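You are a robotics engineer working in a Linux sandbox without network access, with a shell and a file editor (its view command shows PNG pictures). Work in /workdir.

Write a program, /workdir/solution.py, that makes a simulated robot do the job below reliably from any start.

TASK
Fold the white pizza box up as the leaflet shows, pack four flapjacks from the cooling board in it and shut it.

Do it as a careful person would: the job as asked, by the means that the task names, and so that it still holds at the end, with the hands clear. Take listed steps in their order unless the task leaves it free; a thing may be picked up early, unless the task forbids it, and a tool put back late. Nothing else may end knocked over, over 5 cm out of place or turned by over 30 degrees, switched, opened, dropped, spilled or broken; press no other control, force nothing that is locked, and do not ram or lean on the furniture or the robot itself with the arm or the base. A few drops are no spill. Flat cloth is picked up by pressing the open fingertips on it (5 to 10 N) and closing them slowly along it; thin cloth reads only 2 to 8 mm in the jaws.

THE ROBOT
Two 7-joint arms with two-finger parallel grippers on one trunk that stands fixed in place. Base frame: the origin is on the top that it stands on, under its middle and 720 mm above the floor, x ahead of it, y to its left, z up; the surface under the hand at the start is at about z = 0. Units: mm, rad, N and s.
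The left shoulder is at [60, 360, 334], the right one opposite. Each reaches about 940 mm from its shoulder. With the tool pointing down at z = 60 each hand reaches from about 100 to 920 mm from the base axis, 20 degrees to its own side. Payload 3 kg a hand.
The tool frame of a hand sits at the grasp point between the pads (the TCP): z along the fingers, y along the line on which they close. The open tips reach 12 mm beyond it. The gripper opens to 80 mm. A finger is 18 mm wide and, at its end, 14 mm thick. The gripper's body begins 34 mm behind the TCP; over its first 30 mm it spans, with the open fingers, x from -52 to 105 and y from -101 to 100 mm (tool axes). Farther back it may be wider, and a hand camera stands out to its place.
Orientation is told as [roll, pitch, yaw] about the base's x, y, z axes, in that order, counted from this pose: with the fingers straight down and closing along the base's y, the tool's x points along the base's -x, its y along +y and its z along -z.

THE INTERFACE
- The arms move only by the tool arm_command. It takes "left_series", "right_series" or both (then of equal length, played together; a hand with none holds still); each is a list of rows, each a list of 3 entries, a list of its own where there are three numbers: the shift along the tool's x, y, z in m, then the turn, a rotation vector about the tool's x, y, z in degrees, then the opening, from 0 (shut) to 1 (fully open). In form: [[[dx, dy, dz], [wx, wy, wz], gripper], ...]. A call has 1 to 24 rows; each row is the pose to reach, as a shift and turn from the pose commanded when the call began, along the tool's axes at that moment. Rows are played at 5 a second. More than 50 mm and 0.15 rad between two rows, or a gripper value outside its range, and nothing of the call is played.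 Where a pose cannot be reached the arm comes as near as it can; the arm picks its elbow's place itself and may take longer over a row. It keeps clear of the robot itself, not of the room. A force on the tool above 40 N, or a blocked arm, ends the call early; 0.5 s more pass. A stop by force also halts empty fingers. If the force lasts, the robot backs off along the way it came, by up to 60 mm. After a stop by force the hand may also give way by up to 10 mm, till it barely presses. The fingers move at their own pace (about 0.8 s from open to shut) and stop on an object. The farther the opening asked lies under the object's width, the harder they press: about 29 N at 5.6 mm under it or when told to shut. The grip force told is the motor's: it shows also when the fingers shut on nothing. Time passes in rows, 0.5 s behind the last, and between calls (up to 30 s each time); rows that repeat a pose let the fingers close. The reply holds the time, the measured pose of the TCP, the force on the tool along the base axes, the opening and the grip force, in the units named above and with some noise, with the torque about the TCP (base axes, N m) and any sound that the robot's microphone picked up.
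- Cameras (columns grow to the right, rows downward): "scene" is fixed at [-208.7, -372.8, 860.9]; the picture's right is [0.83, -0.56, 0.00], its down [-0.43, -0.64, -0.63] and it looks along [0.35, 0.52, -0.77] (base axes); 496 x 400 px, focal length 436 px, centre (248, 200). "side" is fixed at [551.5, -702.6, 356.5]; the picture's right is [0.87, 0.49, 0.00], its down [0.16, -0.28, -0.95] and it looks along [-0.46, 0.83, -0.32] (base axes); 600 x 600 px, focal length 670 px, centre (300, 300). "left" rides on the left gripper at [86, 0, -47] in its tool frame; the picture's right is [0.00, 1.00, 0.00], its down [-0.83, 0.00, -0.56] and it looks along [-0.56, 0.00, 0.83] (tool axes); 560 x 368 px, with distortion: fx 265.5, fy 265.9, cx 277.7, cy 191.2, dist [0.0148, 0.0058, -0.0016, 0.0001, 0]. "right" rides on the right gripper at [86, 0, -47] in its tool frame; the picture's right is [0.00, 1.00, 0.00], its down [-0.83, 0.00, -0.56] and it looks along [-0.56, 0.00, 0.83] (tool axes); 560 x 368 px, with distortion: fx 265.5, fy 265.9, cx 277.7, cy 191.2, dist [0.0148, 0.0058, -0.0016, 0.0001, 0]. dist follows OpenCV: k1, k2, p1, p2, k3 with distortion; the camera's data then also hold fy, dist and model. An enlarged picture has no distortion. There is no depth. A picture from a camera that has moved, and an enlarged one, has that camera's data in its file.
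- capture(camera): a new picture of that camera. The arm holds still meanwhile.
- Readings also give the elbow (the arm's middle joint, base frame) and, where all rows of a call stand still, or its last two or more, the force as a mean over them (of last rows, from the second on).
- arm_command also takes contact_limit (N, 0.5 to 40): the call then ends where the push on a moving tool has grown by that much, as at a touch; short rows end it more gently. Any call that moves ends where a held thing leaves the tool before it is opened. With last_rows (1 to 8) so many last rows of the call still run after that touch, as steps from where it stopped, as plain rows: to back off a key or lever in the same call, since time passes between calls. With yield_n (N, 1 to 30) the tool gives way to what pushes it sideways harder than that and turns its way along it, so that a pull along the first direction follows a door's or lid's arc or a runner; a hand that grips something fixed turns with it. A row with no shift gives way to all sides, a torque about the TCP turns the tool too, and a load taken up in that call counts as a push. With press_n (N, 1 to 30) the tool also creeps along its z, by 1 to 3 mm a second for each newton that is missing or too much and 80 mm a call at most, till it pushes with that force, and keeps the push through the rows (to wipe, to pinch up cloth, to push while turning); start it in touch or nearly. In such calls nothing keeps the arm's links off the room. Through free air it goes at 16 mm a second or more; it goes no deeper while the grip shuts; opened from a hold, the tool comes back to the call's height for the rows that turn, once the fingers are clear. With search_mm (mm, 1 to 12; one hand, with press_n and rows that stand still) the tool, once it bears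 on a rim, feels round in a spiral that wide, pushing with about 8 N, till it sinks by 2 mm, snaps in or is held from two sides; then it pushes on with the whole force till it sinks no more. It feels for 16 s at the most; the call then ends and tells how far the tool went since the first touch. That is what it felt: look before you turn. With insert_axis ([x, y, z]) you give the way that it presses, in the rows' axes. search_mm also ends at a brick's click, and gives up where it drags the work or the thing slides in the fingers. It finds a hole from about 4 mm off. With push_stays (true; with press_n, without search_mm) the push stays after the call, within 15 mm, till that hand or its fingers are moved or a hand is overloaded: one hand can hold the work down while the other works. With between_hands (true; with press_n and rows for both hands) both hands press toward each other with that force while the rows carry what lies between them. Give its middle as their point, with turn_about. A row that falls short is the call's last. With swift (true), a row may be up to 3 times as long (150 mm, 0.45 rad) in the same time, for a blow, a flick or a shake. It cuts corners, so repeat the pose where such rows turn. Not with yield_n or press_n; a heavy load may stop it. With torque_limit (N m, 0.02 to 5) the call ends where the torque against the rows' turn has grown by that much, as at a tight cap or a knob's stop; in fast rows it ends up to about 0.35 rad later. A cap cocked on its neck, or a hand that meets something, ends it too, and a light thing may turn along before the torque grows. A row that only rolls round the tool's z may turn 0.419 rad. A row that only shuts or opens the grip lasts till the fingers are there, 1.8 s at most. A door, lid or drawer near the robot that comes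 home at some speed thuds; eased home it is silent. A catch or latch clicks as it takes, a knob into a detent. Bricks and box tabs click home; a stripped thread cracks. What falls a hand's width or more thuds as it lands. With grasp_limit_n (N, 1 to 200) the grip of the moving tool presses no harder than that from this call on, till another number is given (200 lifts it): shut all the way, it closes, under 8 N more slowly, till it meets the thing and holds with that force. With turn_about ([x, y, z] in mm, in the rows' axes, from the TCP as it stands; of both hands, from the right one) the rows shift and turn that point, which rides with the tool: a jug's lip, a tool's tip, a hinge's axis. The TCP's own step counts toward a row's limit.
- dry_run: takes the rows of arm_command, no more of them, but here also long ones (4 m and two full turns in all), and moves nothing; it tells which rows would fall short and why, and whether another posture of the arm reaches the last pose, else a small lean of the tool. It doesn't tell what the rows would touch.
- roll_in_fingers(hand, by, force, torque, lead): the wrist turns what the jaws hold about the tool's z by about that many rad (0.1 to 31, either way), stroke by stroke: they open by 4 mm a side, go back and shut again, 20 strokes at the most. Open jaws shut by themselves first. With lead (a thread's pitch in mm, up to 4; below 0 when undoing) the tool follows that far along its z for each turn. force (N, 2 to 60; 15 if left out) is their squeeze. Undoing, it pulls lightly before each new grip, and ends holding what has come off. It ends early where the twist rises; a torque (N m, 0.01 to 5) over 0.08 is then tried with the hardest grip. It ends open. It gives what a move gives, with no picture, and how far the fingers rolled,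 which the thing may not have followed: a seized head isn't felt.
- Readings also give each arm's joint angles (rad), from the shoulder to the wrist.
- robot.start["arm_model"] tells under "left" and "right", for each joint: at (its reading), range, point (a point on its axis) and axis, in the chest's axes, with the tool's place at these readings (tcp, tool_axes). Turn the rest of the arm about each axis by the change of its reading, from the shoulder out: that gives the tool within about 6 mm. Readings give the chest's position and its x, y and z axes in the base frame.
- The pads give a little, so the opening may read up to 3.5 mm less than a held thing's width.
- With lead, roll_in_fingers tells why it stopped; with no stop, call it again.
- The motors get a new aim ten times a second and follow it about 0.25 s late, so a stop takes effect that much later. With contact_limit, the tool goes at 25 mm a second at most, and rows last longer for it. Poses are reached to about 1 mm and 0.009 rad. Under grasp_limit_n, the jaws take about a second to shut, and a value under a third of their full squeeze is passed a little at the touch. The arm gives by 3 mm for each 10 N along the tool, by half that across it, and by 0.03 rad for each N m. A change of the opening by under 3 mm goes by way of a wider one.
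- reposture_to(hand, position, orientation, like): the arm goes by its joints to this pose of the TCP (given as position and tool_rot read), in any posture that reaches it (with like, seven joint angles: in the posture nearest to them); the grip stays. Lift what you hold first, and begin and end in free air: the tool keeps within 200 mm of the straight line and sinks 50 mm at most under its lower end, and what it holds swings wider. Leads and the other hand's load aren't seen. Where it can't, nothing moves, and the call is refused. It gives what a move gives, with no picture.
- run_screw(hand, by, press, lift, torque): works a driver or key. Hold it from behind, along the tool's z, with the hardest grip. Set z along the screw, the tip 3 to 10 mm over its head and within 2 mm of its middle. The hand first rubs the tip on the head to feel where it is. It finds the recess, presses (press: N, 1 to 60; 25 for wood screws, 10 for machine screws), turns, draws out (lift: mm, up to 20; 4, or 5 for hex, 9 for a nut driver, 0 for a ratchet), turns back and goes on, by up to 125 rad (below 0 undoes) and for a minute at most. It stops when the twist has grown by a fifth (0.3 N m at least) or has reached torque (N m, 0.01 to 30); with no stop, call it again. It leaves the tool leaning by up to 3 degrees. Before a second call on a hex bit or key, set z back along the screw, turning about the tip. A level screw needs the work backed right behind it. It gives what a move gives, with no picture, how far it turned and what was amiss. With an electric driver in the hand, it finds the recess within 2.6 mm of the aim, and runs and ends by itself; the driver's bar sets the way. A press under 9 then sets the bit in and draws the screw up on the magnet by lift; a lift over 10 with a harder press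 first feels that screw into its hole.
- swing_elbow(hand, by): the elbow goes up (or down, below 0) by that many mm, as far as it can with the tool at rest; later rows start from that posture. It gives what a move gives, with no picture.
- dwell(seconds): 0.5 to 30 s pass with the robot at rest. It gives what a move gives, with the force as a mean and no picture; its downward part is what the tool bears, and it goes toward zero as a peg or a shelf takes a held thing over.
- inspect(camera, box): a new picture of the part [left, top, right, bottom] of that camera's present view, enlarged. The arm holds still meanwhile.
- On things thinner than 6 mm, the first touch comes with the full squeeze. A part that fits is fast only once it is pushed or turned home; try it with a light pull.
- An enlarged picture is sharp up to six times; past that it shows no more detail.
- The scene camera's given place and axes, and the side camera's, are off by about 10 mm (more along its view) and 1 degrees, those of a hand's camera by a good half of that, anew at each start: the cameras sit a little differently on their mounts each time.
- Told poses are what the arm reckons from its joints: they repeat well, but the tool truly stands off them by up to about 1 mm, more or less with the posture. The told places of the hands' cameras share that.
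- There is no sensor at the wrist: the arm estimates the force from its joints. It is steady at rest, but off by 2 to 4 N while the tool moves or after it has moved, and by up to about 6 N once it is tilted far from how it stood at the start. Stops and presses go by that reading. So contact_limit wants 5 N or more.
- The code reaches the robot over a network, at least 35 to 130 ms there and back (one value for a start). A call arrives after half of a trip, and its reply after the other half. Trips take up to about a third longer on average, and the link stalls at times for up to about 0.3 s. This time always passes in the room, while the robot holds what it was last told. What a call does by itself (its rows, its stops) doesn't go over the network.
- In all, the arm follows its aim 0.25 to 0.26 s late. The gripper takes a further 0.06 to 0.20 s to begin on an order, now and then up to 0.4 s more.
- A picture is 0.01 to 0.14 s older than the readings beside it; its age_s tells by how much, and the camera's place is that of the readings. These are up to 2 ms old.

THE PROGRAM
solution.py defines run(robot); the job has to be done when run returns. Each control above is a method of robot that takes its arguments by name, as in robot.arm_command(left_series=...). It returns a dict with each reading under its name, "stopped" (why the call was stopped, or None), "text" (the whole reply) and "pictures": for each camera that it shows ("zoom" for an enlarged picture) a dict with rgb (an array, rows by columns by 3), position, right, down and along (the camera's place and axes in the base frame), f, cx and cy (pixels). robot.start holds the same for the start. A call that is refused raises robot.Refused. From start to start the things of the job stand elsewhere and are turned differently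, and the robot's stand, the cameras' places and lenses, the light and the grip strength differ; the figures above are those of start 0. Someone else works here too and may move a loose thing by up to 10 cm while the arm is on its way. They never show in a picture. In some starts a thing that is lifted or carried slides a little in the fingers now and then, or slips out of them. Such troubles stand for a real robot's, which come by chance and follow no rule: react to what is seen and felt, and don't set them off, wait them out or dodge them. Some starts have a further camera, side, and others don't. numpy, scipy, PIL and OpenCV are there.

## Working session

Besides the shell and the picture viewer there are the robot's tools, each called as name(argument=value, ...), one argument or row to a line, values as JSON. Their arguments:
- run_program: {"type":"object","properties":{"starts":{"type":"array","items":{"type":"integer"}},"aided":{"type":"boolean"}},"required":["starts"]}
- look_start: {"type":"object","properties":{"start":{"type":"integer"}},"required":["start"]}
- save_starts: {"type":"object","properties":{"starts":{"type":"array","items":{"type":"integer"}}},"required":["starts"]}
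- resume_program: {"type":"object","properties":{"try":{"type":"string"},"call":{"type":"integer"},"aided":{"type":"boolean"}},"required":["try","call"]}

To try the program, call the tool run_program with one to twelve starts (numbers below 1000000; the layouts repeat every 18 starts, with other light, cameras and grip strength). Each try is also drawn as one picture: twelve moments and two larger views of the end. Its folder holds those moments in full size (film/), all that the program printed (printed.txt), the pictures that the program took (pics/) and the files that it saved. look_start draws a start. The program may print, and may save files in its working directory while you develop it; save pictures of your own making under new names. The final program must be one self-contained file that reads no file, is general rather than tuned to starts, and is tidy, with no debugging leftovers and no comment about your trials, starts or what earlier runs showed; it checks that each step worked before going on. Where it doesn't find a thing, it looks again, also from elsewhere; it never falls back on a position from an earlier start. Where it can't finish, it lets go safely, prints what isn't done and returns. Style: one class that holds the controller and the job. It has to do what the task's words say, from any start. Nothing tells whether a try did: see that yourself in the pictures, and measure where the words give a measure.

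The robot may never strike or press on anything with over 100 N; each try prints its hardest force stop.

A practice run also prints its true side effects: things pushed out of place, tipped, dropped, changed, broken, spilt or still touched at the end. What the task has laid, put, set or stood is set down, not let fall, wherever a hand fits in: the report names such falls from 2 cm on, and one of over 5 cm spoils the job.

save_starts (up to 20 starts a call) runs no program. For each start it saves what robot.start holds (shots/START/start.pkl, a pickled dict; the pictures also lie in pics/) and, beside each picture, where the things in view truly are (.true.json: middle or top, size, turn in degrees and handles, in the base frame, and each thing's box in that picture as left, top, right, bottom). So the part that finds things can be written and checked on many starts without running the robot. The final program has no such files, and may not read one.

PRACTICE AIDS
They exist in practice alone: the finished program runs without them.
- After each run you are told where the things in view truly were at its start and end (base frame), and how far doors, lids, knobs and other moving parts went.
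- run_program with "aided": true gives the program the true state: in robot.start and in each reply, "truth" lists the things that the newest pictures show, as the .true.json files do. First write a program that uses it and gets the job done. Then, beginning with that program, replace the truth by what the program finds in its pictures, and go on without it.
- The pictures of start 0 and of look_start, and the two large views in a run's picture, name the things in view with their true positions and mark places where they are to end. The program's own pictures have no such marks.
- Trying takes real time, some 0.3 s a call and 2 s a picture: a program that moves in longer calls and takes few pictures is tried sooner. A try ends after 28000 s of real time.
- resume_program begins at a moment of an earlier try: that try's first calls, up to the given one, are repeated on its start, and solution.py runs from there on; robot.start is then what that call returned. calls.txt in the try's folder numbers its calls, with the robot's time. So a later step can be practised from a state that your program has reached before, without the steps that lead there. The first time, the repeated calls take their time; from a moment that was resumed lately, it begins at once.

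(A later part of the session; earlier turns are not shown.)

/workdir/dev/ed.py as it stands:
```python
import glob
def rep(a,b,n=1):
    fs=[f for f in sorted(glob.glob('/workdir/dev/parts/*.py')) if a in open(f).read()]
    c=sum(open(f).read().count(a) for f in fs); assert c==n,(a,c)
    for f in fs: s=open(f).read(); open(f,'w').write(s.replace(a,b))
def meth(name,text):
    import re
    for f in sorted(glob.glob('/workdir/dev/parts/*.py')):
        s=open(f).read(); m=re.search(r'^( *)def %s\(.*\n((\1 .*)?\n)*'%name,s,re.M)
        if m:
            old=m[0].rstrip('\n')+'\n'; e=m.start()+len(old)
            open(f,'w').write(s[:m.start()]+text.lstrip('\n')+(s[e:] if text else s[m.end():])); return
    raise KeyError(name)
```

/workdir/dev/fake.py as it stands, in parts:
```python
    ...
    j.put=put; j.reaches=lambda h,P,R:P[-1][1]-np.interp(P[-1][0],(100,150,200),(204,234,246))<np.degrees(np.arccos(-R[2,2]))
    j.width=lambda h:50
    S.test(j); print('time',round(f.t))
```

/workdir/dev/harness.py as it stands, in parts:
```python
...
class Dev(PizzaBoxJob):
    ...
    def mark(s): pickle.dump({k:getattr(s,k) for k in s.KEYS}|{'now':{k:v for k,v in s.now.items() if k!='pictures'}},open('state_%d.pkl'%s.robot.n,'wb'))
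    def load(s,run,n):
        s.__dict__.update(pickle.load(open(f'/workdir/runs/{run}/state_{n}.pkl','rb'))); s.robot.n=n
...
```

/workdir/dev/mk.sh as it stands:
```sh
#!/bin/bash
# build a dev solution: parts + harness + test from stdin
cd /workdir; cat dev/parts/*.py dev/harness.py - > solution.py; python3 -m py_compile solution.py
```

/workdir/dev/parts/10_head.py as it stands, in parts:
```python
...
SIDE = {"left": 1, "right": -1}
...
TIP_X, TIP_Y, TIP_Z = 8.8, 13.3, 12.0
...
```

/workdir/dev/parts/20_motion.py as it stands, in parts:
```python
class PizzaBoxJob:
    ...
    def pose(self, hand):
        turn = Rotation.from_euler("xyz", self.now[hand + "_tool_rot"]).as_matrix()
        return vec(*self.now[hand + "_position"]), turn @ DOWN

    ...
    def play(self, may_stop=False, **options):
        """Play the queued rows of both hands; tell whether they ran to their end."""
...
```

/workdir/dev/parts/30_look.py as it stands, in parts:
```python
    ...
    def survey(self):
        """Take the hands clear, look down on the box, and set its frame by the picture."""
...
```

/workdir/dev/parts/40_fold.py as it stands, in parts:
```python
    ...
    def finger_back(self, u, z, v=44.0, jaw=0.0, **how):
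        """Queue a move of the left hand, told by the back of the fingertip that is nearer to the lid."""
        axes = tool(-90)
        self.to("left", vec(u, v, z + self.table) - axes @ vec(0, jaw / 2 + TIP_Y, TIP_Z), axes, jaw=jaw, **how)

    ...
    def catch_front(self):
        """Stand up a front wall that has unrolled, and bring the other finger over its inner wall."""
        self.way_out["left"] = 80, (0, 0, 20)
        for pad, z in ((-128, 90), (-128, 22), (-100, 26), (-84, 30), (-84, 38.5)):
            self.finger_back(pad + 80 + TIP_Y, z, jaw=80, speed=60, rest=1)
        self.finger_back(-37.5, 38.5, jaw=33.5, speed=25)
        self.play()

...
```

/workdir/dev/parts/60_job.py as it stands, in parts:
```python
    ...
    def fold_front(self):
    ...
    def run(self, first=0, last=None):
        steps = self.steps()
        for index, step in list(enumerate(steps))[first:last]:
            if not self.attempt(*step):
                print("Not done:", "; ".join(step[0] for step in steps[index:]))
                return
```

```bash
cd /workdir/dev; cat parts/15_see.py parts/30_look.py; cat harness.py; cat log.sh sum.sh
```

```text
# The left half of each panel: what it hangs on, a point and the axis of its crease, and its outline when flat.
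PANELS = {
    "floor": (None, (0, 0), (0, 0), ((-80, 0), (80, 0), (80, 74.5), (-80, 74.5))),
    "side": ("floor", (0, SIDE_V), (1, 0), ((-79, 74.5), (79, 74.5), (79, 114), (-79, 114))),
    "back ear": ("side", (EAR_U, 0), (0, -1), ((78, 79), (123.2, 79), (123.2, 102), (104, 112), (78, 112))),
    "front ear": ("side", (-EAR_U, 0), (0, 1), ((-78, 79), (-127, 79), (-127, 102), (-107.6, 112), (-78, 112))),
    "front": ("floor", (-END_U, 0), (0, 1), ((-80, 0), (-120.5, 0), (-120.5, 77.5), (-80, 77.5))),
    "top": ("front", (-119.5, 0), (0, 1), ((-119, 0), (-126, 0), (-126, 73.5), (-119, 73.5))),
    "inner": ("top", (-125.5, 0), (0, 1), ((-125, 0), (-162, 0), (-162, 25), (-165, 27), (-165, 56), (-162, 58),
                                          (-162, 70.4), (-125, 73.2))),
    "back": ("floor", (END_U, 0), (0, -1), ((80, 0), (120.5, 0), (120.5, 76), (80, 76))),
    "lid": ("back", (END_U + BACK, 0), (0, -1), ((119, 0), (272, 0), (272, 72), (119, 72))),
    "wing": ("lid", (0, WING_V), (1, 0), ((125, 71), (132, 85), (145.5, 95), (160, 101.3), (253.6, 101.3),
                                          (265.6, 71))),
    "flap": ("lid", (271.5, 0), (0, -1), ((271, 0), (301.2, 0), (301.2, 55), (271, 67))),
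}


def box_model(shape):
    """Both faces of each panel; `shape` gives a crease one angle, or one for the left and one for the right."""
    sheets = []
    for half, sign in enumerate((1, -1)):
        for name, panel in PANELS.items():
            faces = np.array([[(*corner, z) for corner in panel[3]] for z in (0.0, CARD)])
            while name:
                parent, point, axis, _ = PANELS[name]
                turn = Rotation.from_rotvec(vec(*axis, 0) * np.resize(shape.get(name, 0), 2)[half], degrees=True)
                faces = (faces - vec(*point, CARD / 2)) @ turn.as_matrix().T + vec(*point, CARD / 2)
                name = parent
            sheets.append(faces * (1, sign, 1))
    # The angles of an open lid are known only roughly, so its outline isn't relied on.
    sure = (EAR_U if 0 < shape.get("back", 0) < 80 else np.inf, np.inf, 65)
    return {"sheets": sheets, "warm": -1, "level": CARD, "sure": sure}


def cake_model(foot):
    """The faces of a flapjack that stands at this height."""
    low = vec((-1, -1, 0), (1, -1, 0), (1, 1, 0), (-1, 1, 0)) * CAKE / 2 + (0, 0, foot)
    high = low + (0, 0, CAKE[2])
    walls = [(low[i - 1], low[i], high[i], high[i - 1]) for i in range(4)]
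    return {"sheets": vec(high, *walls)[:, None], "warm": 1, "level": foot + CAKE[2], "sure": np.inf}


def camera(picture, mount, place=(0.0, 0.0, 0.0)):
    """Place and axes of a picture's camera in the frame (x, y, yaw), put right by the error of its mount."""
    axes = np.column_stack([picture[key] for key in ("right", "down", "along")])
    back = rot("z", -place[2])
    return (back @ (picture["position"] + axes @ mount[:3] - vec(*place[:2], 0)),
            back @ axes @ Rotation.from_rotvec(mount[3:], degrees=True).as_matrix())


def project(picture, eye, axes, points):
    """Columns and rows at which a camera with that place and those axes shows the points."""
    x, y, z = np.moveaxis((points - eye) @ axes, -1, 0)
    x, y = x / np.maximum(z, 1), y / np.maximum(z, 1)
    k1, k2, p1, p2, k3 = picture.get("dist", np.zeros(5))
    r = x * x + y * y
    x, y = x * k + 2 * p1 * x * y + p2 * (r + 2 * x * x), y * k + p1 * (r + 2 * y * y) + 2 * p2 * x * y
    return np.stack([picture["cx"] + picture["f"] * x, picture["cy"] + picture.get("fy", picture["f"]) * y], -1)


def sample(image, pixels):
    """An image's values at these columns and rows; NaN outside it."""
    return map_coordinates(image, [pixels[..., 1] - 0.5, pixels[..., 0] - 0.5], order=1, cval=np.nan)


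def warmth(picture):
    """How much redder than blue each pixel is: low on card, high on wood, in light and shade. NaN at the fingers."""
    rgb = cv2.GaussianBlur(np.asarray(picture["rgb"], np.float32), (0, 0), 0.6) + 8
    warm = np.log(rgb[..., 0] / rgb[..., 2])
    rows, columns = np.indices(warm.shape)
    warm[(rows > picture["cy"] + 0.3 * picture["f"]) & (abs(columns - picture["cx"]) > 0.33 * picture["f"])] = np.nan
    return warm


def oats(picture):
    """A picture's warmth with the pale oats filled in, and how speckled its warm parts are; wood is only streaked."""
    scale = picture["f"] / picture["position"][2]
    rgb = np.log(cv2.GaussianBlur(np.asarray(picture["rgb"], np.float32), (0, 0), 0.8 * scale) + 8)
    disc = cv2.getStructuringElement(cv2.MORPH_ELLIPSE, (int(11 * scale) | 1,) * 2)
    brown = cv2.morphologyEx(rgb[..., 0] - rgb[..., 2], cv2.MORPH_CLOSE, disc) + 0 * picture["warm"]
    down, right = np.gradient(cv2.GaussianBlur(rgb[..., 1], (0, 0), 0.6 * scale) * scale)
    a, b, c = (cv2.GaussianBlur(term, (0, 0), 3 * scale) for term in (right * right, right * down, down * down))
    speckle = np.sqrt(np.maximum(0, (a + c) / 2 - np.hypot((a - c) / 2, b)))
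    return brown, speckle * (picture["warm"] > np.nanpercentile(picture["warm"], (3, 85)).mean())


def outline(picture, eye, axes, model):
    """Points of a model that lie on its outline in a picture, and the outline's outward normals there."""
    mask = np.zeros(picture["warm"].shape, np.uint8)
    points, normals = [], []
    for faces in model["sheets"]:
        corners = faces[np.argmin(np.linalg.norm(faces[:, 0] - eye, axis=1))]
        ring = np.concatenate([np.linspace(a, b, int(np.linalg.norm(b - a) / 4) + 2)[:-1]
                               for a, b in zip(corners, np.roll(corners, -1, 0))])
        pixels = np.clip(project(picture, eye, axes, ring), -4000, 4000)
        cv2.fillPoly(mask, [np.round(8 * pixels - 4).astype(np.int32)], 1, shift=3)
        along = np.roll(pixels, -1, 0) - np.roll(pixels, 1, 0)
        sense = np.sign(cv2.contourArea(pixels.astype(np.float32), oriented=True))
        straight = np.linalg.norm(np.roll(ring, -1, 0) + np.roll(ring, 1, 0) - 2 * ring, axis=1) < 0.1
        points.append(ring[straight])
        normals.append((sense * along[:, ::-1] * (1, -1) / (np.linalg.norm(along, axis=1)[:, None] + 1e-9))[straight])
    points, normals = np.concatenate(points), np.concatenate(normals)
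    mask = cv2.morphologyEx(mask, cv2.MORPH_CLOSE, np.ones((7, 7))) + 0 * picture["warm"]
    across = project(picture, eye, axes, points) + np.multiply.outer((-4, 2, 5), normals)
    clear = (abs(sample(mask, across).T - (1, 0, 0)) < 0.3).all(1) & (points < model["sure"]).all(1)
    return points[clear], normals[clear]


def edges(image, pixels, normals, reach):
    """How far along each normal, within `reach` pixels, the image falls off most steeply; NaN where it hardly does."""
    steps = np.arange(-reach - 3, reach + 3.1, 0.5)
    profile = sample(image, pixels[:, None] + steps[:, None] * normals[:, None])
    kernel = np.arange(6, -7, -1) * np.exp(-np.arange(-6, 7) ** 2 / 18)
    fall = np.nan_to_num(correlate1d(profile, kernel / kernel[:6].sum())[:, 6:-6])
    peak, each = np.argmax(fall[:, 1:-1], 1) + 1, np.arange(len(fall))
    before, best, after = (fall[each, peak + step] for step in (-1, 0, 1))
    offset = steps[6:-6][peak] + 0.25 * (before - after) / np.minimum(before - 2 * best + after, -1e-6)
    return np.where((best > 0.08) & (best >= np.maximum(before, after)), offset, np.nan)


def search(picture, mount, model, place, span, turn, count=1):
    """The likeliest places (x, y, yaw) of a model, within `span` and `turn` of `place`."""
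    step, level = 3, model["level"]
    eye, axes = camera(picture, mount, (*place[:2], 0))
    size, shifts = int(max(abs(faces).max() for faces in model["sheets"]) + 45) // step, int(span) // step
    ticks = step * np.arange(-size - shifts, size + shifts + 1.0)
    plan = sample(picture["warm"], project(picture, eye, axes, np.stack(np.meshgrid(ticks, ticks, level), -1)[:, :, 0]))
    low, high = np.nanpercentile(picture["warm"], (3, 85))
    plan = np.nan_to_num(model["warm"] * (plan - (low + high) / 2)).astype(np.float32)
    yaws, scores = place[2] + np.arange(-turn, turn + 1, 3), []
    for yaw in yaws:
        shadow = np.zeros((2 * size + 1,) * 2, np.float32)
        for faces in model["sheets"]:
            rays = faces[0] @ rot("z", yaw).T - eye
            corners = eye + rays * (level - eye[2]) / np.minimum(rays[:, 2:], -20)
            cv2.fillPoly(shadow, [np.round(corners[:, :2] / step + size).astype(np.int32)], 1)
        rim = shadow - cv2.erode(shadow, np.ones((11, 11)))
        band = cv2.dilate(shadow, np.ones((7, 7))) - shadow
        scores.append(cv2.matchTemplate(plan, rim / rim.sum() - band / band.sum(), cv2.TM_CCORR))
    scores, found = np.array(scores), []
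    for _ in range(count):
        index, row, column = np.unravel_index(scores.argmax(), scores.shape)
        found.append(vec(place[0] + step * (column - shifts), place[1] + step * (row - shifts), yaws[index]))
        scores[:, max(0, row - 11):row + 12, max(0, column - 11):column + 12] = -np.inf
    return found


def fit(pictures, mount, model, place, slack):
    """Lay a model's outline on the pictures' edges, letting the camera's mount give by about `slack` mm.

    Give the model's place, the mount's error, and the share of the outline that lies on an edge.
    """
    def view(picture, values):
        return camera(picture, mount + slack * values[4:] * (1, 1, 1, 0.1, 0.1, 0.1), values[:3])

    def misfit(values):
        errors = [((project(picture, *view(picture, values), points) - targets) * normals).sum(1) + values[3]
                  for picture, points, normals, targets in matches]
        return np.concatenate([(values[:3] - place) / 50, np.repeat(values[3:] / 2, 16), *errors])

    values = vec(*place, *np.zeros(7))
    for reach in (12, 6, 4, 4):
        matches, shares = [], []
        for picture in pictures:
            points, normals = outline(picture, *view(picture, values), model)
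            pixels = project(picture, *view(picture, values), points)
            offsets = edges(model["warm"] * picture["warm"], pixels, normals, reach)
            seen = np.isfinite(offsets)
            matches.append((picture, points[seen], normals[seen], (pixels + offsets[:, None] * normals)[seen]))
            shares += [(abs(offsets - values[3]) < 2.5) @ weights / (weights.sum() + 3) for weights in normals.T ** 2]
        values = least_squares(misfit, values, loss="cauchy", f_scale=reach / 4).x
    return values[:3], mount + slack * values[4:] * (1, 1, 1, 0.1, 0.1, 0.1), min(shares)


def cake_top(image, picture, mount, cake, half):
    """What an image made of a picture shows on a level square at the top of a flapjack, a pixel for each mm."""
    ticks = np.arange(-half, half + 1)
    square = np.stack(np.meshgrid(ticks, ticks, cake[2] + CAKE[2]), -1)[:, :, 0]
    return np.nan_to_num(sample(image, project(picture, *camera(picture, mount, cake[[0, 1, 3]]), square)))


def find_cakes(picture, mount, foot, near, span):
    """The flapjacks within `span` of `near`, taken to stand at that height: x, y, foot and the long side's turn."""
    (brown, speckle), model = oats(picture), cake_model(foot)
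    places = search({**picture, "warm": brown + 15 * np.minimum(speckle, 0.03)}, mount, model, (*near, 0), span, 45, 8)
    places = [place for place in places
              if np.percentile(cake_top(speckle, picture, mount, np.insert(place, 2, foot), 15), 25) > 0.016]
    cakes = []
    for place in places:
        alone = {**picture, "warm": brown.copy()}
        for other in places:
            if other is not place:
                pixels = project(picture, *camera(picture, mount, other), model["sheets"] * (1.2, 1.2, 1))
                cv2.fillConvexPoly(alone["warm"], cv2.convexHull(pixels.reshape(-1, 2).astype(np.int32)), np.nan)
        fits = [fit([alone], mount, model, place + (0, 0, turn), 0.2) for turn in (0, 90)]
        fitted, _, share = max(fits, key=lambda result: result[2])
        if share > 0.3:
            cakes.append(np.insert(fitted, 2, foot))
    return cakes


def find_again(cake, far, near, mount):
    """Find a flapjack's oats in a second picture, whose parallax also tells its height; None if it has gone."""
    tops, slopes = [], []
    for picture, half in ((far, 18), (near, 30)):
        top = cake_top(np.log(np.asarray(picture["rgb"], np.float32)[..., 1] + 8), picture, mount, cake, half)
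        tops.append(cv2.GaussianBlur(top, (0, 0), 1.2) - cv2.GaussianBlur(top, (0, 0), 4))
        ray = cake[:3] + (0, 0, CAKE[2]) - camera(picture, mount)[0]
        slopes.append(ray / -ray[2])
    _, likeness, _, spot = cv2.minMaxLoc(cv2.matchTemplate(tops[1], tops[0], cv2.TM_CCOEFF_NORMED))
    if likeness < 0.45:
        return None
    shift, parallax = rot("z", cake[3]) @ vec(spot[0] - 12, spot[1] - 12, 0), slopes[0] - slopes[1]
    lower = np.clip(shift @ parallax / (parallax @ parallax + 0.05), 0, cake[2])
    return cake + vec(*shift + lower * slopes[1], 0)



    # ---- looking ----

    def look(self):
        """Play the queued rows, then take a picture with the right hand's camera."""
        self.play()
        picture = self.robot.capture(camera="right")["pictures"]["right"]
        self.picture = {**picture, "warm": warmth(picture)}
        return self.picture

    def seen_at(self, image, points):
        """What an image made of the last picture shows at these points of the box frame."""
        view = camera(self.picture, self.mount, (*self.origin[:2], self.yaw))
        return sample(image, project(self.picture, *view, points))

    def bare(self, start, end):
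        """Whether the last picture shows the table, and no card, along this line."""
        card, wood = np.nanpercentile(self.picture["warm"], (3, 85))
        return np.mean(self.seen_at(self.picture["warm"], np.linspace(start, end, 30)) > 0.6 * card + 0.4 * wood) > 0.5

    def ear_is_in(self, end, sign):
        """Whether the last picture shows the dark cut edge of that ear across the end of the floor."""
        blue = np.log(np.asarray(self.picture["rgb"], np.float32)[..., 2] + 8)
        dark = cv2.dilate(cv2.morphologyEx(blue, cv2.MORPH_BLACKHAT, np.ones((11, 11))), np.ones((3, 3)))
        angles, reach = np.meshgrid(np.arange(20, 101, 4), np.arange(16, 45, 2))
        edge = np.dstack([end * (EAR_U + reach * cos(angles)), sign * (SIDE_V + 3 - reach * sin(angles)),
                          np.interp(reach, (27, 47), (38.5, 30))])
        darkness = np.percentile(np.nan_to_num(self.seen_at(dark, edge)), 30, axis=0)
        return darkness.max() > 0.15 and angles[0, darkness.argmax()] >= 64

    def find_blank(self):
        """Find the flat blank and, from three views of it, how the camera sits on its mount."""
        model = box_model({})
        self.to_base("right", (400, -125, 250), DOWN, jaw=80)
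        for x, y, z in ((340, -80, 240), (330, -150, 320), (420, -40, 340)):
            self.to_base("right", (x, y, z), tool(80, -25))
            pictures = [self.look()]
            place, = search(pictures[0], self.mount, model, (x - 110, y - 30, 0), 180, 45)
            place, mount, share = fit(pictures, self.mount, model, place, 6)
            if share > 0.6:
                break
        else:
            raise Trouble("the blank is not in sight")
        for point in ((170, 0, 200), (-60, 0, 75)):
            self.set_box(*place)
            self.to("right", point, tool(0, -35))
            pictures.append(self.look())
            place, mount, share = fit(pictures, mount, model, place, 6)
            if share < 0.45:
                raise Trouble("the blank is no longer where it was seen")
        self.mount = mount
        self.set_box(*place)

    def survey(self):
        """Take the hands clear, look down on the box, and set its frame by the picture."""
        if self.last_row("left")[0][1] < LEFT_WAITS[1] - 20:
            self.by("left", (0, 0, 50))
            self.to_base("left", LEFT_WAITS, tool(-45))
            self.play()
        if self.last_row("right")[0][2] < 150 and "lid" not in self.shape:
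            # Close to its own shoulder, the arm has no room to rise.
            self.to("right", (*self.place("right")[:2], max(self.place("right")[2], 55)))
            self.to("right", (120, self.place("right")[1], 100))
            self.to("right", (110, -40, 160), tool(90))
            self.posture("right", (120, 20, 230), tool(90, -10), "looks")
        model, axes = box_model(self.shape), tool(90, -20)
        for point, span in (((10, 25, 205), 45), ((50, 50, 290), 150), ((-20, 10, 330), 150)):
            self.to("right", point, axes, jaw=80)
            self.posture("right", point, axes, "looks")
            place, = search(self.look(), self.mount, model, (*self.origin[:2], self.yaw), span, span / 4)
            place, _, share = fit([self.picture], self.mount, model, place, 0.5)
            if share > 0.4:
                self.set_box(*place)
                return
        raise Trouble("the box is not in sight")

    def in_box(self, cake):
        """A flapjack's u and v, and how far it is turned from square with the box."""
        return vec(*(self.axes.T @ (cake[:3] - self.origin))[:2], (cake[3] - self.yaw + 45) % 90 - 45)

    def cakes_inside(self):
        """The flapjacks that the last picture shows in the box."""
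        cakes = find_cakes(self.picture, self.mount, CARD, self.origin[:2], 66)
        return [cake for cake in cakes if abs(self.in_box(cake)[:2]).max() < SIDE_V]

    def cakes_outside(self):
        """Look over the cooling board and the table beside it, and give the flapjacks there."""
        for point, lean in (((200, 100, 190), 0), ((250, 40, 260), -10), ((240, 130, 270), -5)):
            self.to_base("right", point, tool(90, lean), jaw=80)
            cakes = find_cakes(self.look(), self.mount, BOARD, (point[0] - 20, point[1] + 10), 170)
            cakes = [cake for cake in cakes if abs(self.in_box(cake)[:2]).max() >= SIDE_V]
            if cakes:
                return cakes
        raise Trouble("no flapjack is in sight")

    def fills(self, cake, u, v):
        """Whether a flapjack lies at that place; one in front must leave room for a finger behind it."""
        return (abs(self.in_box(cake) - (u - 1.5, v, 0)) < (6 if u < 0 else 15, 12, 16)).all()



# ================= dev harness =================
import pickle, re, sys, traceback
np.set_printoptions(precision=1,suppress=True,linewidth=200)
STD=re.compile(r'^(clock|(left|right)_(position|tool_rot|ft_force|torque|grip_width|grip_force|joint angles|elbow):|chest|(left|right) joints allow)')
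class Spy:
    def __init__(s,robot): s.r=robot; s.start=robot.start; s.Refused=robot.Refused; s.n=0; s.hist=[]; s.seen={}; s.cakes=[]; s.job=None; s.last=robot.start; s.quiet=False
    def tr(s,r):
        o=[]
        for t in r.get('truth') or []:
            if t['name']=='white pizza box':
                x=np.array([*t['centre'],t['yaw']+90,t['tilt']])
                if np.abs(s.seen.get('box',x+9)-x).max()>1.1: o.append('BOX(%d,%d,%d y%d t%d)'%tuple(x)); s.seen['box']=x
            elif 'now' in t and 'pizza' in t['name']:
                k=''.join(w[0] for w in t['name'][16:].split())
                if abs(s.seen.get(k,0)-t['now'])>0.9: o.append('%s=%.0f'%(k,t['now'])); s.seen[k]=t['now']
        for t in r.get('truth') or []:
            if t['name']=='flapjack':
                k=(*t['centre'],t['yaw'],t['tilt'])
                if not any(np.abs(np.subtract(k,q)).max()<1.1 for q in s.cakes):
                    s.cakes.append(k); j=s.job; o.append('cake(%d,%d,%d y%d t%d)'%(*(j.axes.T@(vec(*t['centre'])-j.origin)).round(),t['yaw']+90-j.yaw,t['tilt']))
        T={t['name'][16:]:t for t in r.get('truth') or [] if 'pizza' in t['name']}
        if 'lid' in T and 'back wall' not in T and '' in T:
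            d=np.array(T['lid']['centre'])-T['lid']['pivot']; b=np.degrees(np.arctan2(d[2],d[0]))%360; b=(b if b<270 else b-360)-T['lid']['now']
            if abs(s.seen.get('bw',0)-b)>1.5: o.append('bw~%.0f'%b); s.seen['bw']=b
        return ' '.join(sorted(o))
    def __getattr__(s,name):
        def call(**kw):
            r=getattr(s.r,name)(**kw); s.n+=1; j=s.job
            if name=='dry_run':
                s.hist.append({'text':r['text']})
                if not s.quiet: print(s.n,'dry','short' in r['text'] and r['text'][:150].replace('\n',' '))
                return r
            s.last=r
            f=sys._getframe(1)
            while f.f_code.co_name in('play','settle','touch','posture','posture_base','wait','look','pinch','meets_edge','carry'): f=f.f_back
            s.hist.append({k:v for k,v in r.items() if k!='pictures'})
            if s.quiet: return r
            hs=[h for h in SIDE if h+'_series' in kw or kw.get('hand')==h or name=='dwell' or (getattr(j,'both',0) and name not in('capture','inspect'))]
            x=' / '.join(l for l in r['text'].split('\n') if not STD.match(l) and 'stops so far' not in l and 'mean force' not in l and 'still pressing' not in l) if hs else ''
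            x=re.sub(r'stopped in row (\d+) .*as much as was asked.*?tool got',r'TOUCH\1',x).replace('out of reach, approached as far as the arm can','OOR')
            print(s.n,f.f_code.co_name[:11],'' if name=='arm_command' else name[:4],'t%.0f'%r.get('clock',0),*['%s%s F%s w%.1f'%(h[0].upper(),j.axes.T@(vec(*r[h+'_position'])-j.origin),(j.axes.T@vec(*r.get(h+'_mean force',r[h+'_ft_force']))).round().astype(int),r[h+'_grip_width']) for h in hs],s.tr(r),x)
            return r
        return call
SHARES=[]; _fit=fit
def fit(*a):
    r=_fit(*a); SHARES.append(r[2]); return r
class Dev(PizzaBoxJob):
    def __init__(s,robot):
        spy=Spy(robot); spy.job=s
        if 'left_position' not in spy.start: spy.start=pickle.load(open('/workdir/shots/0/start.pkl','rb'))
        super().__init__(spy)
    def true_box(s):
        T={t['name']:t for t in s.robot.last.get('truth') or []}; t=T['white pizza box']; yaw=t['yaw']+90
        ys=[np.degrees(np.arctan2(u['axis'][1],u['axis'][0])) for n,u in T.items() if n[16:] in('back wall','lid','lid flap','left side','right side','front wall')]
        if ys: yaw+=np.mean([(y-yaw+45)%90-45 for y in ys])
        return t['centre'][0],t['centre'][1],yaw
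    def setup(s,run,n=None):
        if hasattr(s,'fake'):
            import kin
            h=[x for x in pickle.load(open(f'/workdir/runs/{run}/hist.pkl','rb'))[:n] if 'left_joint angles' in x][-1]; f=s.robot.r
            for k in SIDE: f.q[k]=np.array(h[k+'_joint angles']); f.cmd[k]=kin.fk(k,f.q[k]); s.aim[k]=f.cmd[k]; f.w[k]=s.jaw[k]=h[k+'_grip_width']
            s.robot.last=h; f.box=s.true_box(); s.now=f.reply()
        s.frame()
    def look(s):
        if hasattr(s,'fake'): return s.play()
        p=super().look(); name=sys._getframe(1).f_code.co_name
        pickle.dump({**s.robot.last,'mount':s.mount,'shape':dict(s.shape),'box':(*s.origin[:2],s.yaw)},open('look_%03d_%s.pkl'%(s.robot.n,name),'wb')); return p
    def survey(s):
        o,y=s.origin,s.yaw; super().survey()
        if hasattr(s,'fake'): return
        try: e=vec(*s.origin[:2],s.yaw)-s.true_box()
        except KeyError: e=''
        print('   survey at',vec(*s.origin[:2],s.yaw),'moved',vec(*(s.origin-o)[:2],s.yaw-y),'share %.2f'%SHARES[-1],'err',e)
    def cakes_inside(s):
        c=super().cakes_inside(); print('   cakes in',*map(s.in_box,c)); return c
    def cakes_outside(s):
        c=super().cakes_outside(); print('   cakes',*c); return c
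    def pick(s,*a):
        h=super().pick(*a); print('   cakes grip',a[0],vec(*a[1:],h)); return h
    KEYS='aim jaw mount table shape clicks origin yaw axes picture'.split()
    def attempt(s,what,*a,**k):
        print('STEP',[t[0] for t in s.steps()].index(what),what,'after call',s.robot.n)
        if not hasattr(s,'fake'): s.mark()
        return super().attempt(what,*a,**k)
    def mark(s): pickle.dump({k:getattr(s,k) for k in s.KEYS}|{'now':{k:v for k,v in s.now.items() if k!='pictures'}},open('state_%d.pkl'%s.robot.n,'wb'))
    def load(s,run,n):
        s.__dict__.update(pickle.load(open(f'/workdir/runs/{run}/state_{n}.pkl','rb'))); s.robot.n=n
    def play(s,may_stop=False,**o):
        k=getattr(s,'chunk',0); n=max(map(len,s.rows.values()))
        if not k or o or n<=k or sys._getframe(1).f_code.co_name not in s.slow: return super().play(may_stop,**o)
        R=s.rows
        for i in range(0,n,k):
            s.rows={h:r[i:i+k] for h,r in R.items()}
            if not super().play(may_stop): return False
        return True
    def frame(s): s.set_box(*s.true_box())
    def snap(s,cam,p=None,r=150):
        if p is None: return s.robot.capture(camera=cam)
        c=CAMS[cam]; d=s.origin+s.axes@vec(*p)-c['position']; z=d@c['along']; u=c['cx']+c['f']*(d@c['right'])/z; v=c['cy']+c['f']*(d@c['down'])/z; k=c['f']*r/z
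        return s.robot.inspect(camera=cam,box=[int(max(0,u-k)),int(max(0,v-k)),int(min(2*c['cx'],u+k)),int(min(2*c['cy'],v+k))])
CAMS={'scene':dict(position=vec(-208.7,-372.8,860.9),right=vec(.83,-.56,0),down=vec(-.43,-.64,-.63),along=vec(.35,.52,-.77),f=436,cx=248,cy=200),
      'side':dict(position=vec(551.5,-702.6,356.5),right=vec(.87,.49,0),down=vec(.16,-.28,-.95),along=vec(-.46,.83,-.32),f=670,cx=300,cy=300)}
def run(robot):
    j=Dev(robot)
    try: test(j)
    except Exception: traceback.print_exc(limit=-2,file=sys.stdout)
    pickle.dump(j.robot.hist,open('hist.pkl','wb'))
    print(' '*3000)
#!/bin/bash
# log.sh RUNDIR from to : calls from..to of a run, without cakes unless CAKE=1
f=/workdir/runs/$1/printed.txt
awk -v a=${2:-0} -v b=${3:-9999} '{ if ($1 ~ /^[0-9]+$/) n=$1; if (n>=a && n<=b) print }' $f | { if [ -z "$CAKE" ]; then sed 's/cake([^)]*) *//g'; else cat; fi; } | sed 's/ *$//; s/  */ /g; s/\[ /[/g' | grep -v '^$' | grep -v '^ *File\|^Traceback\|^ *\^\|^ raise\|capt t0$' | cut -c1-${W:-260}
#!/bin/bash
# sum.sh RUN : surveys, troubles and the lines before them
sed 's/cake([^)]*) *//g; s/ *$//; s/  */ /g; s/\[ /[/g; s/(the readings are.*//; s/the force on the tool passed its limit at//' /workdir/runs/$1/printed.txt | awk -v B=${B:-2} -v V=${V:-1} '
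/^[0-9]+ /{ if ($0 !~ /capt/) {h[n++%B]=$0}; next }
/^STEP/{ if (V>1) print; next }
/^ (survey|cakes)/{ if (V>0) print; next }
/./{ for(i=0;i<B;i++) if (h[(n+i)%B]!="") print "   > " h[(n+i)%B]; delete h; print }' | cut -c1-${W:-200}
```

```bash
cd /workdir/dev; W=230 ./log.sh 090_start25 295 340; grep -n -i "force\|limit" ../runs/090_start25/printed.txt | head
```

```text
296 draw_lid_do t610 R[59.6 -110.3 240.1] F[1 -4 2] w0.0 BOX(365,-170,2 y0 t0) bw=45 l=10 lbe=85 lf=61 llw=54 rbe=85 rfe=90 rlw=55 rs=89 wt=84
297 draw_lid_do t611 L[-75. 179.3 259.5] F[-1 2 -3] w24.2 R[196.8 -116.6 222.4] F[3 -2 2] w0.0 lfe=90 ls=89
298 draw_lid_do repo t612 R[196.7 -116.4 212.2] F[2 -3 1] w0.0
299 draw_lid_do t614 L[191.9 119.6 222.1] F[0 0 0] w0.0
300 draw_lid_do repo t616 L[191.5 119.7 212.3] F[0 1 0] w0.0
301 draw_lid_do t620 L[97.3 99. 177.4] F[1 1 -1] w0.0 R[102.8 -96.9 177.6] F[4 -3 3] w0.0 BOX(367,-172,2 y-1 t0) bw=72 l=14 lbe=88 rbe=88
302 draw_lid_do t621 L[92.8 89.2 177.4] F[2 7 1] w0.0 R[97.7 -85.9 177.7] F[4 -9 2] w0.0 BOX(366,-169,2 y-1 t0) l=15 llw=83 rlw=86
303 draw_lid_do t622 L[85.4 89.3 177.3] F[0 5 0] w0.0 R[89.5 -86. 177.5] F[3 -8 1] w0.0 bw=74 llw=84 rlw=85
304 draw_lid_do t624 L[52. 89.5 172.3] F[4 6 -1] w0.0 R[57.5 -85.4 172.4] F[4 -7 3] w0.0 BOX(364,-168,2 y-1 t0) bw=83 l=18 lbe=89 llw=86 rbe=89 rlw=83
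305 draw_lid_do t625 L[23. 89.2 161.3] F[0 7 -1] w0.0 R[28.7 -85.3 160.9] F[4 -9 2] w0.0 bw=91 l=23 lbe=90 llw=89 rbe=90
306 draw_lid_do t626 L[0.4 89.1 145.3] F[1 4 -1] w0.0 R[6.6 -85.4 144.5] F[4 -9 3] w0.0 l=34 rlw=81
307 draw_lid_do t630 L[-31.2 88.7 100.1] F[1 9 1] w0.0 R[-23.3 -84.2 99.7] F[5 -9 4] w0.0 BOX(366,-171,2 y-3 t0) iw=94 l=58 llw=88 rlw=91
308 draw_lid_do t631 L[-39.1 89.5 74.8] F[0 6 0] w0.0 R[-31.6 -85.6 73.1] F[3 -7 5] w0.0 l=70 llw=86 rlw=86
309 draw_lid_do dwel t642 L[-39.1 89.5 74.5] F[0 5 0] w0.0 R[-31.3 -85.7 73.1] F[3 -6 4] w0.0
310 draw_lid_do t644 L[-9.7 121.1 166.4] F[-1 0 -3] w0.0 R[-2.1 -118.2 163. ] F[2 -3 1] w0.0
311 survey t647 L[-114.8 299.7 259.9] F[2 -1 -4] w0.0 fw=89
312 survey t648 R[10.1 25.1 205. ] F[3 -3 3] w79.6
313 survey repo t649 R[9.9 24.8 204.9] F[3 -2 2] w79.6
 survey at [364. -171.7 -2.2] moved [-0.4 -2.1 -2.2] share 0.90 err [-2. 0.3 0.1]
STEP 16 tuck the flap in and shut the lid after call 314
315 tuck_flap t654 R[110.5 -4.7 37.8] F[3 -4 2] w79.6
316 tuck_flap t656 L[-61.1 42.7 115.3] F[0 1 -2] w79.6
317 tuck_flap t658 R[96.4 -5.4 38.9] F[3 -4 3] w79.6
318 tuck_flap t661 L[-60.7 41.9 73.9] F[2 2 2] w79.6 R[95.8 -4.7 39. ] F[2 -3 2] w79.6 BOX(348,-172,2 y-3 t0) l=78
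319 tuck_flap t666 L[-33.1 41.9 67.9] F[-6 -2 0] w80.1 BOX(350,-172,2 y-3 t0) bw=90 l=79 lf=96
320 tuck_flap t668 L[-35.3 42. 60.5] F[-1 1 5] w80.1 l=83 lf=94
321 tuck_flap t670 L[-44.8 42.2 93.2] F[-1 0 -3] w79.6 BOX(348,-171,2 y-3 t0)
322 tuck_flap t671 L[-58.1 31.6 76.2] F[-1 1 0] w0.0
323 tuck_flap t674 L[-58.1 31.5 57. ] F[-1 0 1] w0.0 l=89 lf=91
324 tuck_flap t676 L[-58.1 31.9 53.2] F[0 -1 3] w0.0 l=91 lf=90
325 tuck_flap dwel t686 L[-58.1 31.8 52.3] F[0 1 2] w0.0 R[96.1 -4.9 38.8] F[1 -3 3] w79.6
326 tuck_flap t688 L[-58.3 32.6 131.5] F[1 0 -2] w0.0 R[111. -5. 118.2] F[3 -3 2] w79.6
327 survey t690 L[-109.9 297.4 259.8] F[0 -2 -1] w0.0
328 survey t693 R[10.3 25.2 205.1] F[5 0 3] w79.6
329 survey repo t694 R[9.6 25. 204.9] F[3 -2 4] w79.6
 survey at [345.1 -169.8 -2.4] moved [-3. 1.3 -0.2] share 0.96 err [-2.9 1.2 -0.2]
```

```bash
cd /workdir/dev; W=220 ./log.sh 087_start21 107 150; ls ../runs/087_start21 | head -50
```

```text
 survey at [323.2 -113.2 1. ] moved [0.9 -0.5 0.1] share 0.96 err [1.2 1.8 -0.2]
STEP 4 roll the front wall and click its tabs after call 107
108 turn_right_ t247 R[114.8 -30.1 109.6] F[0 -2 3] w79.9
109 turn_right_ repo t248 R[110. -30. 100.2] F[-1 1 3] w79.9
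110 fold_front t249 R[56.1 -11.8 90.3] F[0 0 1] w79.9
111 fold_front repo t250 R[57.1 -12.3 80.2] F[-1 1 4] w79.9
112 hold t253 R[57.2 -11.7 17. ] F[0 -1 6] w63.8
113 hold t254 R[57.1 -11.6 16.5] F[0 -3 26] w63.8
114 roll_front t257 L[-180.3 -0.3 72.5] F[1 0 2] w0.0
115 roll_front repo t259 L[-180.4 0.4 59.6] F[0 0 2] w0.0
116 roll_front t261 L[-179.7 0. 12.6] F[0 -1 0] w0.0
117 roll_front t262 L[-177.8 -0.3 12.8] F[0 -1 0] w0.0
118 roll_front t264 L[-174.2 -0.1 12.9] F[-13 0 2] w0.0 BOX(324,-115,1 y1 t0)
119 roll_front t268 L[-150.8 0. 50.5] F[-6 4 8] w0.0 iw=16 wt=50
120 roll_front t271 L[-169.2 0.2 19.2] F[-7 1 4] w0.0 iw=4 wt=24
121 roll_front t275 L[-111.3 42.1 80.1] F[-1 -3 2] w34.1 fw=61 iw=12 rfe=84 rs=84 wt=52
122 roll_front t280 L[-73.1 43.4 54.6] F[-2 0 5] w45.8 fw=91 iw=15 lfe=99 ls=86 rfe=99 rs=86 wt=74
123 roll_front t282 L[-68.8 43. 45.2] F[1 -2 5] w42.7 fw=88 iw=25 lfe=92 ls=88 rfe=92 rs=88 wt=84
124 roll_front t284 L[-66.8 43.7 34.7] F[3 2 4] w36.0 fw=87 iw=29 lfe=89 ls=90 rfe=89 rs=90 wt=98
125 roll_front t286 L[-69. 43.2 25.8] F[1 1 1] w26.7 fw=90 iw=49 stopped in row 4 (left hand): the held thing left the tool; the commanded pose is now the measured one
126 roll_front t286 L[-70.3 43.1 25.1] F[3 0 3] w26.3 iw=52
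127 roll_front t288 L[-72.2 43.5 24.8] F[4 -1 2] w21.9 fw=89 iw=58
128 roll_front t289 L[-75.7 43.7 26.6] F[6 -2 0] w17.3 iw=79 wt=84
129 roll_front t290 L[-76. 43.8 26.6] F[6 -2 0] w17.1 iw=80 ls=89
130 roll_front t292 L[-75.2 43.9 27.2] F[3 0 1] w21.6 fw=88 iw=76 wt=82
131 roll_front t293 L[-76.2 44.1 27.4] F[2 0 3] w14.8 fw=90 iw=90 wt=76
132 roll_front t295 L[-75.3 44. 26.6] F[3 0 1] w21.3 fw=88 iw=80 wt=79
133 roll_front t296 L[-76.4 43.7 27.1] F[1 1 2] w14.1 fw=90 iw=94 wt=74
134 roll_front t298 L[-75.1 43.5 27. ] F[2 0 1] w21.3 fw=87 iw=82 wt=77
135 roll_front t299 L[-76.6 43.6 27. ] F[1 -1 2] w13.4 fw=90 iw=97 wt=72
roll the front wall and click its tabs: the left hand doesn't hold the rolled wall: its jaws read 13.4 mm
136 back_off t300 R[57.4 -10.3 16.6] F[0 -1 29] w63.8 iw=101 wt=70
137 back_off t303 L[-76.6 43.9 26.8] F[0 -1 1] w79.6 fw=52 iw=56 lfe=85 ls=88 rfe=87 wt=56
138 back_off t305 R[54.8 -12.4 45.6] F[-1 1 -1] w63.9 BOX(322,-114,2 y1 t0)
139 back_off t306 L[-77.3 43.6 46.2] F[0 0 0] w79.6
140 survey t308 L[-67.9 243.4 260.2] F[2 0 0] w79.6
141 survey t312 R[108.7 -41.7 150.7] F[0 0 2] w63.9
142 survey repo t313 R[120.3 20.1 230.4] F[-1 -2 0] w63.9
143 survey t314 R[9.5 24.4 204.3] F[0 1 2] w79.9
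144 survey repo t315 R[10.2 24.7 204.7] F[-1 -1 1] w79.9
 survey at [322.6 -114.8 1.4] moved [-0.6 -1.6 0.5] share 0.49 err [0.6 -0.8 0.3]
146 turn_right_ t318 R[114.9 -29.8 110.1] F[1 -2 1] w79.9
147 turn_right_ repo t319 R[110.3 -29.8 100. ] F[-1 1 4] w79.9
148 fold_front t320 R[57. -12.4 89.9] F[1 2 0] w79.9
149 fold_front repo t322 R[56.9 -11.7 80.2] F[0 0 2] w79.9
150 hold t324 R[57.3 -12. 17.2] F[-1 0 7] w63.9
calls.txt
film
film.png
hist.pkl
look_002_find_blank.pkl
look_004_find_blank.pkl
look_006_find_blank.pkl
look_016_find_blank.pkl
look_018_find_blank.pkl
look_020_find_blank.pkl
look_031_survey.pkl
look_052_survey.pkl
look_075_survey.pkl
look_107_survey.pkl
look_145_survey.pkl
look_166_survey.pkl
look_186_survey.pkl
pics
printed.txt
solution.py
state_0.pkl
state_107.pkl
state_200.pkl
state_31.pkl
state_52.pkl
state_75.pkl
```

```bash
cd /workdir/dev; cat > /tmp/e.py <<'E'
from ed import *
meth('catch_front','''    def catch_front(self):
        """Stand up a front wall that has unrolled, and bring the other finger over its inner wall."""
        self.way_out["left"] = 80, (0, 0, 20)
        for pad, z, jaw in ((-126, 90, 80), (-126, 22, 80), (-100, 26, 68), (-84, 30, 52), (-84, 36.5, 52)):
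            self.finger_back(pad + jaw + TIP_Y, z, jaw=jaw, speed=50, rest=1)
        self.play()
        self.finger_back(-37.5, 36.5, jaw=33.5, speed=25)
        self.play()
''')
E
PYTHONPATH=. python3 /tmp/e.py; sed -i "s/j.width=lambda h:50/j.width=lambda h:9 if h=='left' else 50/" fake.py
cat > /tmp/t.py <<'E'
def test(j):
    j.run(0,4); j.again=True; j.fold_front()
E
./mk.sh < /tmp/t.py; python3 fake.py 1 3 2>&1 | grep -i "catch\|time" | cut -c1-200
./mk.sh <<'E'
def test(j):
    st=j.robot.start
    j.load('087_start21',107); j.robot.n=139; j.now=st
    j.aim={h:j.pose(h) for h in SIDE}; j.jaw={'left':80,'right':64}
    j.again=True; j.survey(); j.fold_front(); j.survey()
E
```

```text
 262 catch_front 729 l  arms 13 left_hand right_bbox | world 46 left_hand w_bracket | j4 0.51   [ 1.18  0.4  -0.02  2.48  0.03  0.26 -0.43]
 264 catch_front 729 l  arms 8 left_hand right_l7 | world 71 left_hand w_table | j4 0.57   [ 1.16  0.38 -0.02  2.46  0.03  0.3  -0.46]
 265 catch_front 731 l  arms 12 left_hand right_l7 | world 77 left_hand w_bracket | j4 0.56   [ 1.17  0.37 -0.02  2.48  0.03  0.29 -0.44]
time 299
```

resume_program(
  try="087_start21",
  call=139,
  aided=true,
)

```text
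start 21: the program ran to its end; ended at 387 s after 46 calls; force stops 1, the hardest at 40 N; side effects: none; picture: runs/091_start21/film.png
truly, at the start (base frame, mm): white pizza box middle [136.0, -126.0, 2.0], turned -88.0 degrees; flapjack middle [48.0, 226.0, 19.0], turned -84.0 degrees; white pizza box inside top [137.0, -126.0, 3.0], turned -88.0 degrees; flapjack middle [152.0, 134.0, 19.0], turned -83.0 degrees; flapjack middle [48.0, 134.0, 19.0], turned -87.0 degrees; flapjack middle [152.0, 226.0, 19.0], turned -91.0 degrees; leaflet middle [400.0, 313.0, 133.0], turned -87.0 degrees; white pizza box lid flap middle [423.0, -118.0, 2.0], turned to 0.0 degrees (shut 90.0, open 0.0); white pizza box left lid wing middle [332.0, -34.0, 2.0], turned to 0.0 degrees (shut 90.0, open 0.0)
truly, at the end (base frame, mm): white pizza box middle [324.0, -114.0, 2.0], turned -90.0 degrees; flapjack middle [48.0, 226.0, 19.0], turned -84.0 degrees; white pizza box inside top [325.0, -114.0, 3.0], turned -90.0 degrees; flapjack middle [152.0, 134.0, 19.0], turned -83.0 degrees; flapjack middle [48.0, 134.0, 19.0], turned -87.0 degrees; flapjack middle [152.0, 226.0, 19.0], turned -91.0 degrees; white pizza box wall top middle [245.0, -114.0, 40.0], turned to 84.5 degrees (shut 90.0, open 0.0); white pizza box left side middle [324.0, -37.0, 21.0], turned to 88.5 degrees (shut 90.0, open 0.0); white pizza box left back ear middle [405.0, -58.0, 21.0], turned to 81.6 degrees (shut 90.0, open 0.0); white pizza box inner wall middle [249.0, -114.0, 21.0], turned to 94.4 degrees (shut 90.0, open 0.0); white pizza box left front ear middle [245.0, -60.0, 21.0], turned to 89.5 degrees (shut 90.0, open 0.0); white pizza box front wall middle [242.0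, -114.0, 21.0], turned to 89.2 degrees (shut 90.0, open 0.0); white pizza box right side middle [324.0, -190.0, 21.0], turned to 89.4 degrees (shut 90.0, open 0.0); white pizza box right back ear middle [406.0, -169.0, 21.0], turned to 79.2 degrees (shut 90.0, open 0.0); white pizza box right front ear middle [245.0, -167.0, 21.0], turned to 89.5 degrees (shut 90.0, open 0.0); white pizza box back wall middle [424.0, -113.0, 2.0], turned to 0.0 degrees (shut 90.0, open 0.0)
truly, parts that move: white pizza box lid flap turns from 90 (shut) to 0 (open) degrees: 0 at the start, 0 to 0 on the way, 0 at the end; white pizza box left lid wing turns from 90 (shut) to 0 (open) degrees: 0 at the start, 0 to 0.1 on the way, 0.1 at the end; white pizza box lid turns from 90 (shut) to 0 (open) degrees: 0 at the start, -0.2 to 0.1 on the way, -0 at the end; white pizza box back wall turns from 90 (shut) to 0 (open) degrees: -0 at the start, -0.8 to 0.5 on the way, 0 at the end; white pizza box left back ear turns from 90 (shut) to 0 (open) degrees: 0 at the start, -28.5 to 152.1 on the way, 81.6 at the end; white pizza box right lid wing turns from 90 (shut) to 0 (open) degrees: 0 at the start, 0 to 0.1 on the way, 0.1 at the end; white pizza box right back ear turns from 90 (shut) to 0 (open) degrees: 0 at the start, -51.5 to 147.8 on the way, 79.2 at the end; white pizza box left side turns from 90 (shut) to 0 (open) degrees: 0 at the start, -0.1 to 146.5 on the way, 88.5 at the end
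```

```bash
cd /workdir/dev; W=200 ./log.sh 091_start21 150 190; ./mk.sh <<'E'
def test(j):
    j.run(); j.mark()
E
cp -r parts parts_v5
```

```text
150 hold t324 R[56.6 -11.7 16.9] F[-4 -1 17] w63.9
151 hold t326 R[56.6 -11.6 16.6] F[-3 -2 29] w63.9
152 fold_front t328 L[-181.1 0.5 71.8] F[0 0 0] w0.0
153 fold_front repo t329 L[-180.7 -0.1 60.3] F[1 1 0] w0.0
154 catch_front t335 L[-72.6 43.9 36.9] F[1 -1 1] w71.7
155 catch_front t337 L[-58.5 44.4 48.2] F[-1 0 -1] w52.9 fw=89 lfe=89 ls=86 rfe=89
156 catch_front t338 L[-67.6 43.5 48.4] F[0 -1 0] w34.2 fw=88
157 roll_front t339 L[-67.3 44.2 43.7] F[-1 -1 2] w34.2 iw=58 wt=59
158 roll_front t341 L[-68. 43.8 33.1] F[-1 0 1] w32.9 iw=67 wt=68
159 roll_front t342 L[-71.3 44.2 24.6] F[-1 -1 1] w26.1 iw=77 wt=75
160 roll_front t344 L[-70. 43.9 17.4] F[-3 0 3] w28.7 iw=79 wt=72
161 roll_front t346 L[-72.3 44.2 17.7] F[2 0 2] w24.5 iw=84 ls=88 wt=76 stopped in row 2 (left hand): the held thing left the tool; the commanded pose is now the measured one
162 roll_front t347 L[-74. 44. 17.1] F[0 1 2] w19.7 iw=87 wt=78
163 roll_front t348 L[-74.8 44. 17.5] F[-1 1 1] w17.3 iw=92 wt=76
164 roll_front t349 L[-77.8 44.1 17.7] F[2 0 1] w13.3 fw=90 iw=105 wt=73 stopped in row 2 (left hand): the held thing left the tool; the commanded pose is now the measured one
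165 roll_front t350 L[-78.2 44.1 17.7] F[-1 0 1] w9.3 iw=104 wt=76
166 roll_front t352 L[-78.1 43.6 18.2] F[-2 1 1] w9.2 iw=102 wt=78
167 let_go t353 R[56.1 -12.5 87.4] F[-1 -1 2] w63.9 BOX(324,-114,2 y0 t0)
168 click_tabs t356 R[90.8 -99.4 110.8] F[-1 1 0] w0.0
169 click_tabs repo t360 R[60.3 -100.3 109.8] F[0 2 2] w0.0
170 click_tabs t362 R[-78.4 -100.4 89.1] F[1 2 1] w0.0
171 click_tabs repo t363 R[-77.9 -79.9 80.2] F[-1 0 2] w0.0
172 click_tabs t364 R[-77.8 -63.6 60.4] F[-3 1 1] w0.0
173 click_tabs t366 R[-78.2 -62.8 55.3] F[0 -3 17] w0.0 wt=79
174 click_tabs t368 L[-76.9 43.9 18.2] F[1 0 1] w10.9 iw=95 wt=84 heard: click, click
175 click_tabs t369 L[-76.9 44. 18.1] F[1 0 1] w9.2 wt=85
176 let_go t370 R[-77.7 -61.7 109.6] F[-2 3 2] w0.0
177 click_tabs t372 R[69.5 -109.3 110. ] F[-1 1 2] w0.0
178 click_tabs repo t377 R[110.4 -90.2 109.7] F[-1 1 3] w0.0
179 fold_front t379 L[-77.9 43.7 23.6] F[0 -1 1] w16.3 iw=94
180 survey t382 L[-71.5 240.1 260.2] F[0 -1 1] w16.3
181 survey t383 R[110.2 -40.2 160.4] F[0 -1 0] w0.0
182 survey repo t384 R[120.3 20. 229.9] F[-2 -1 0] w0.0
183 survey t386 R[9.9 24.8 205. ] F[0 -1 2] w80.0
184 survey repo t386 R[10.2 25.1 205.1] F[0 0 2] w80.0
 survey at [324.5 -112. -0.1] moved [2.1 -2.2 -0.3] share 0.96 err [0.5 2. -0.1]
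```

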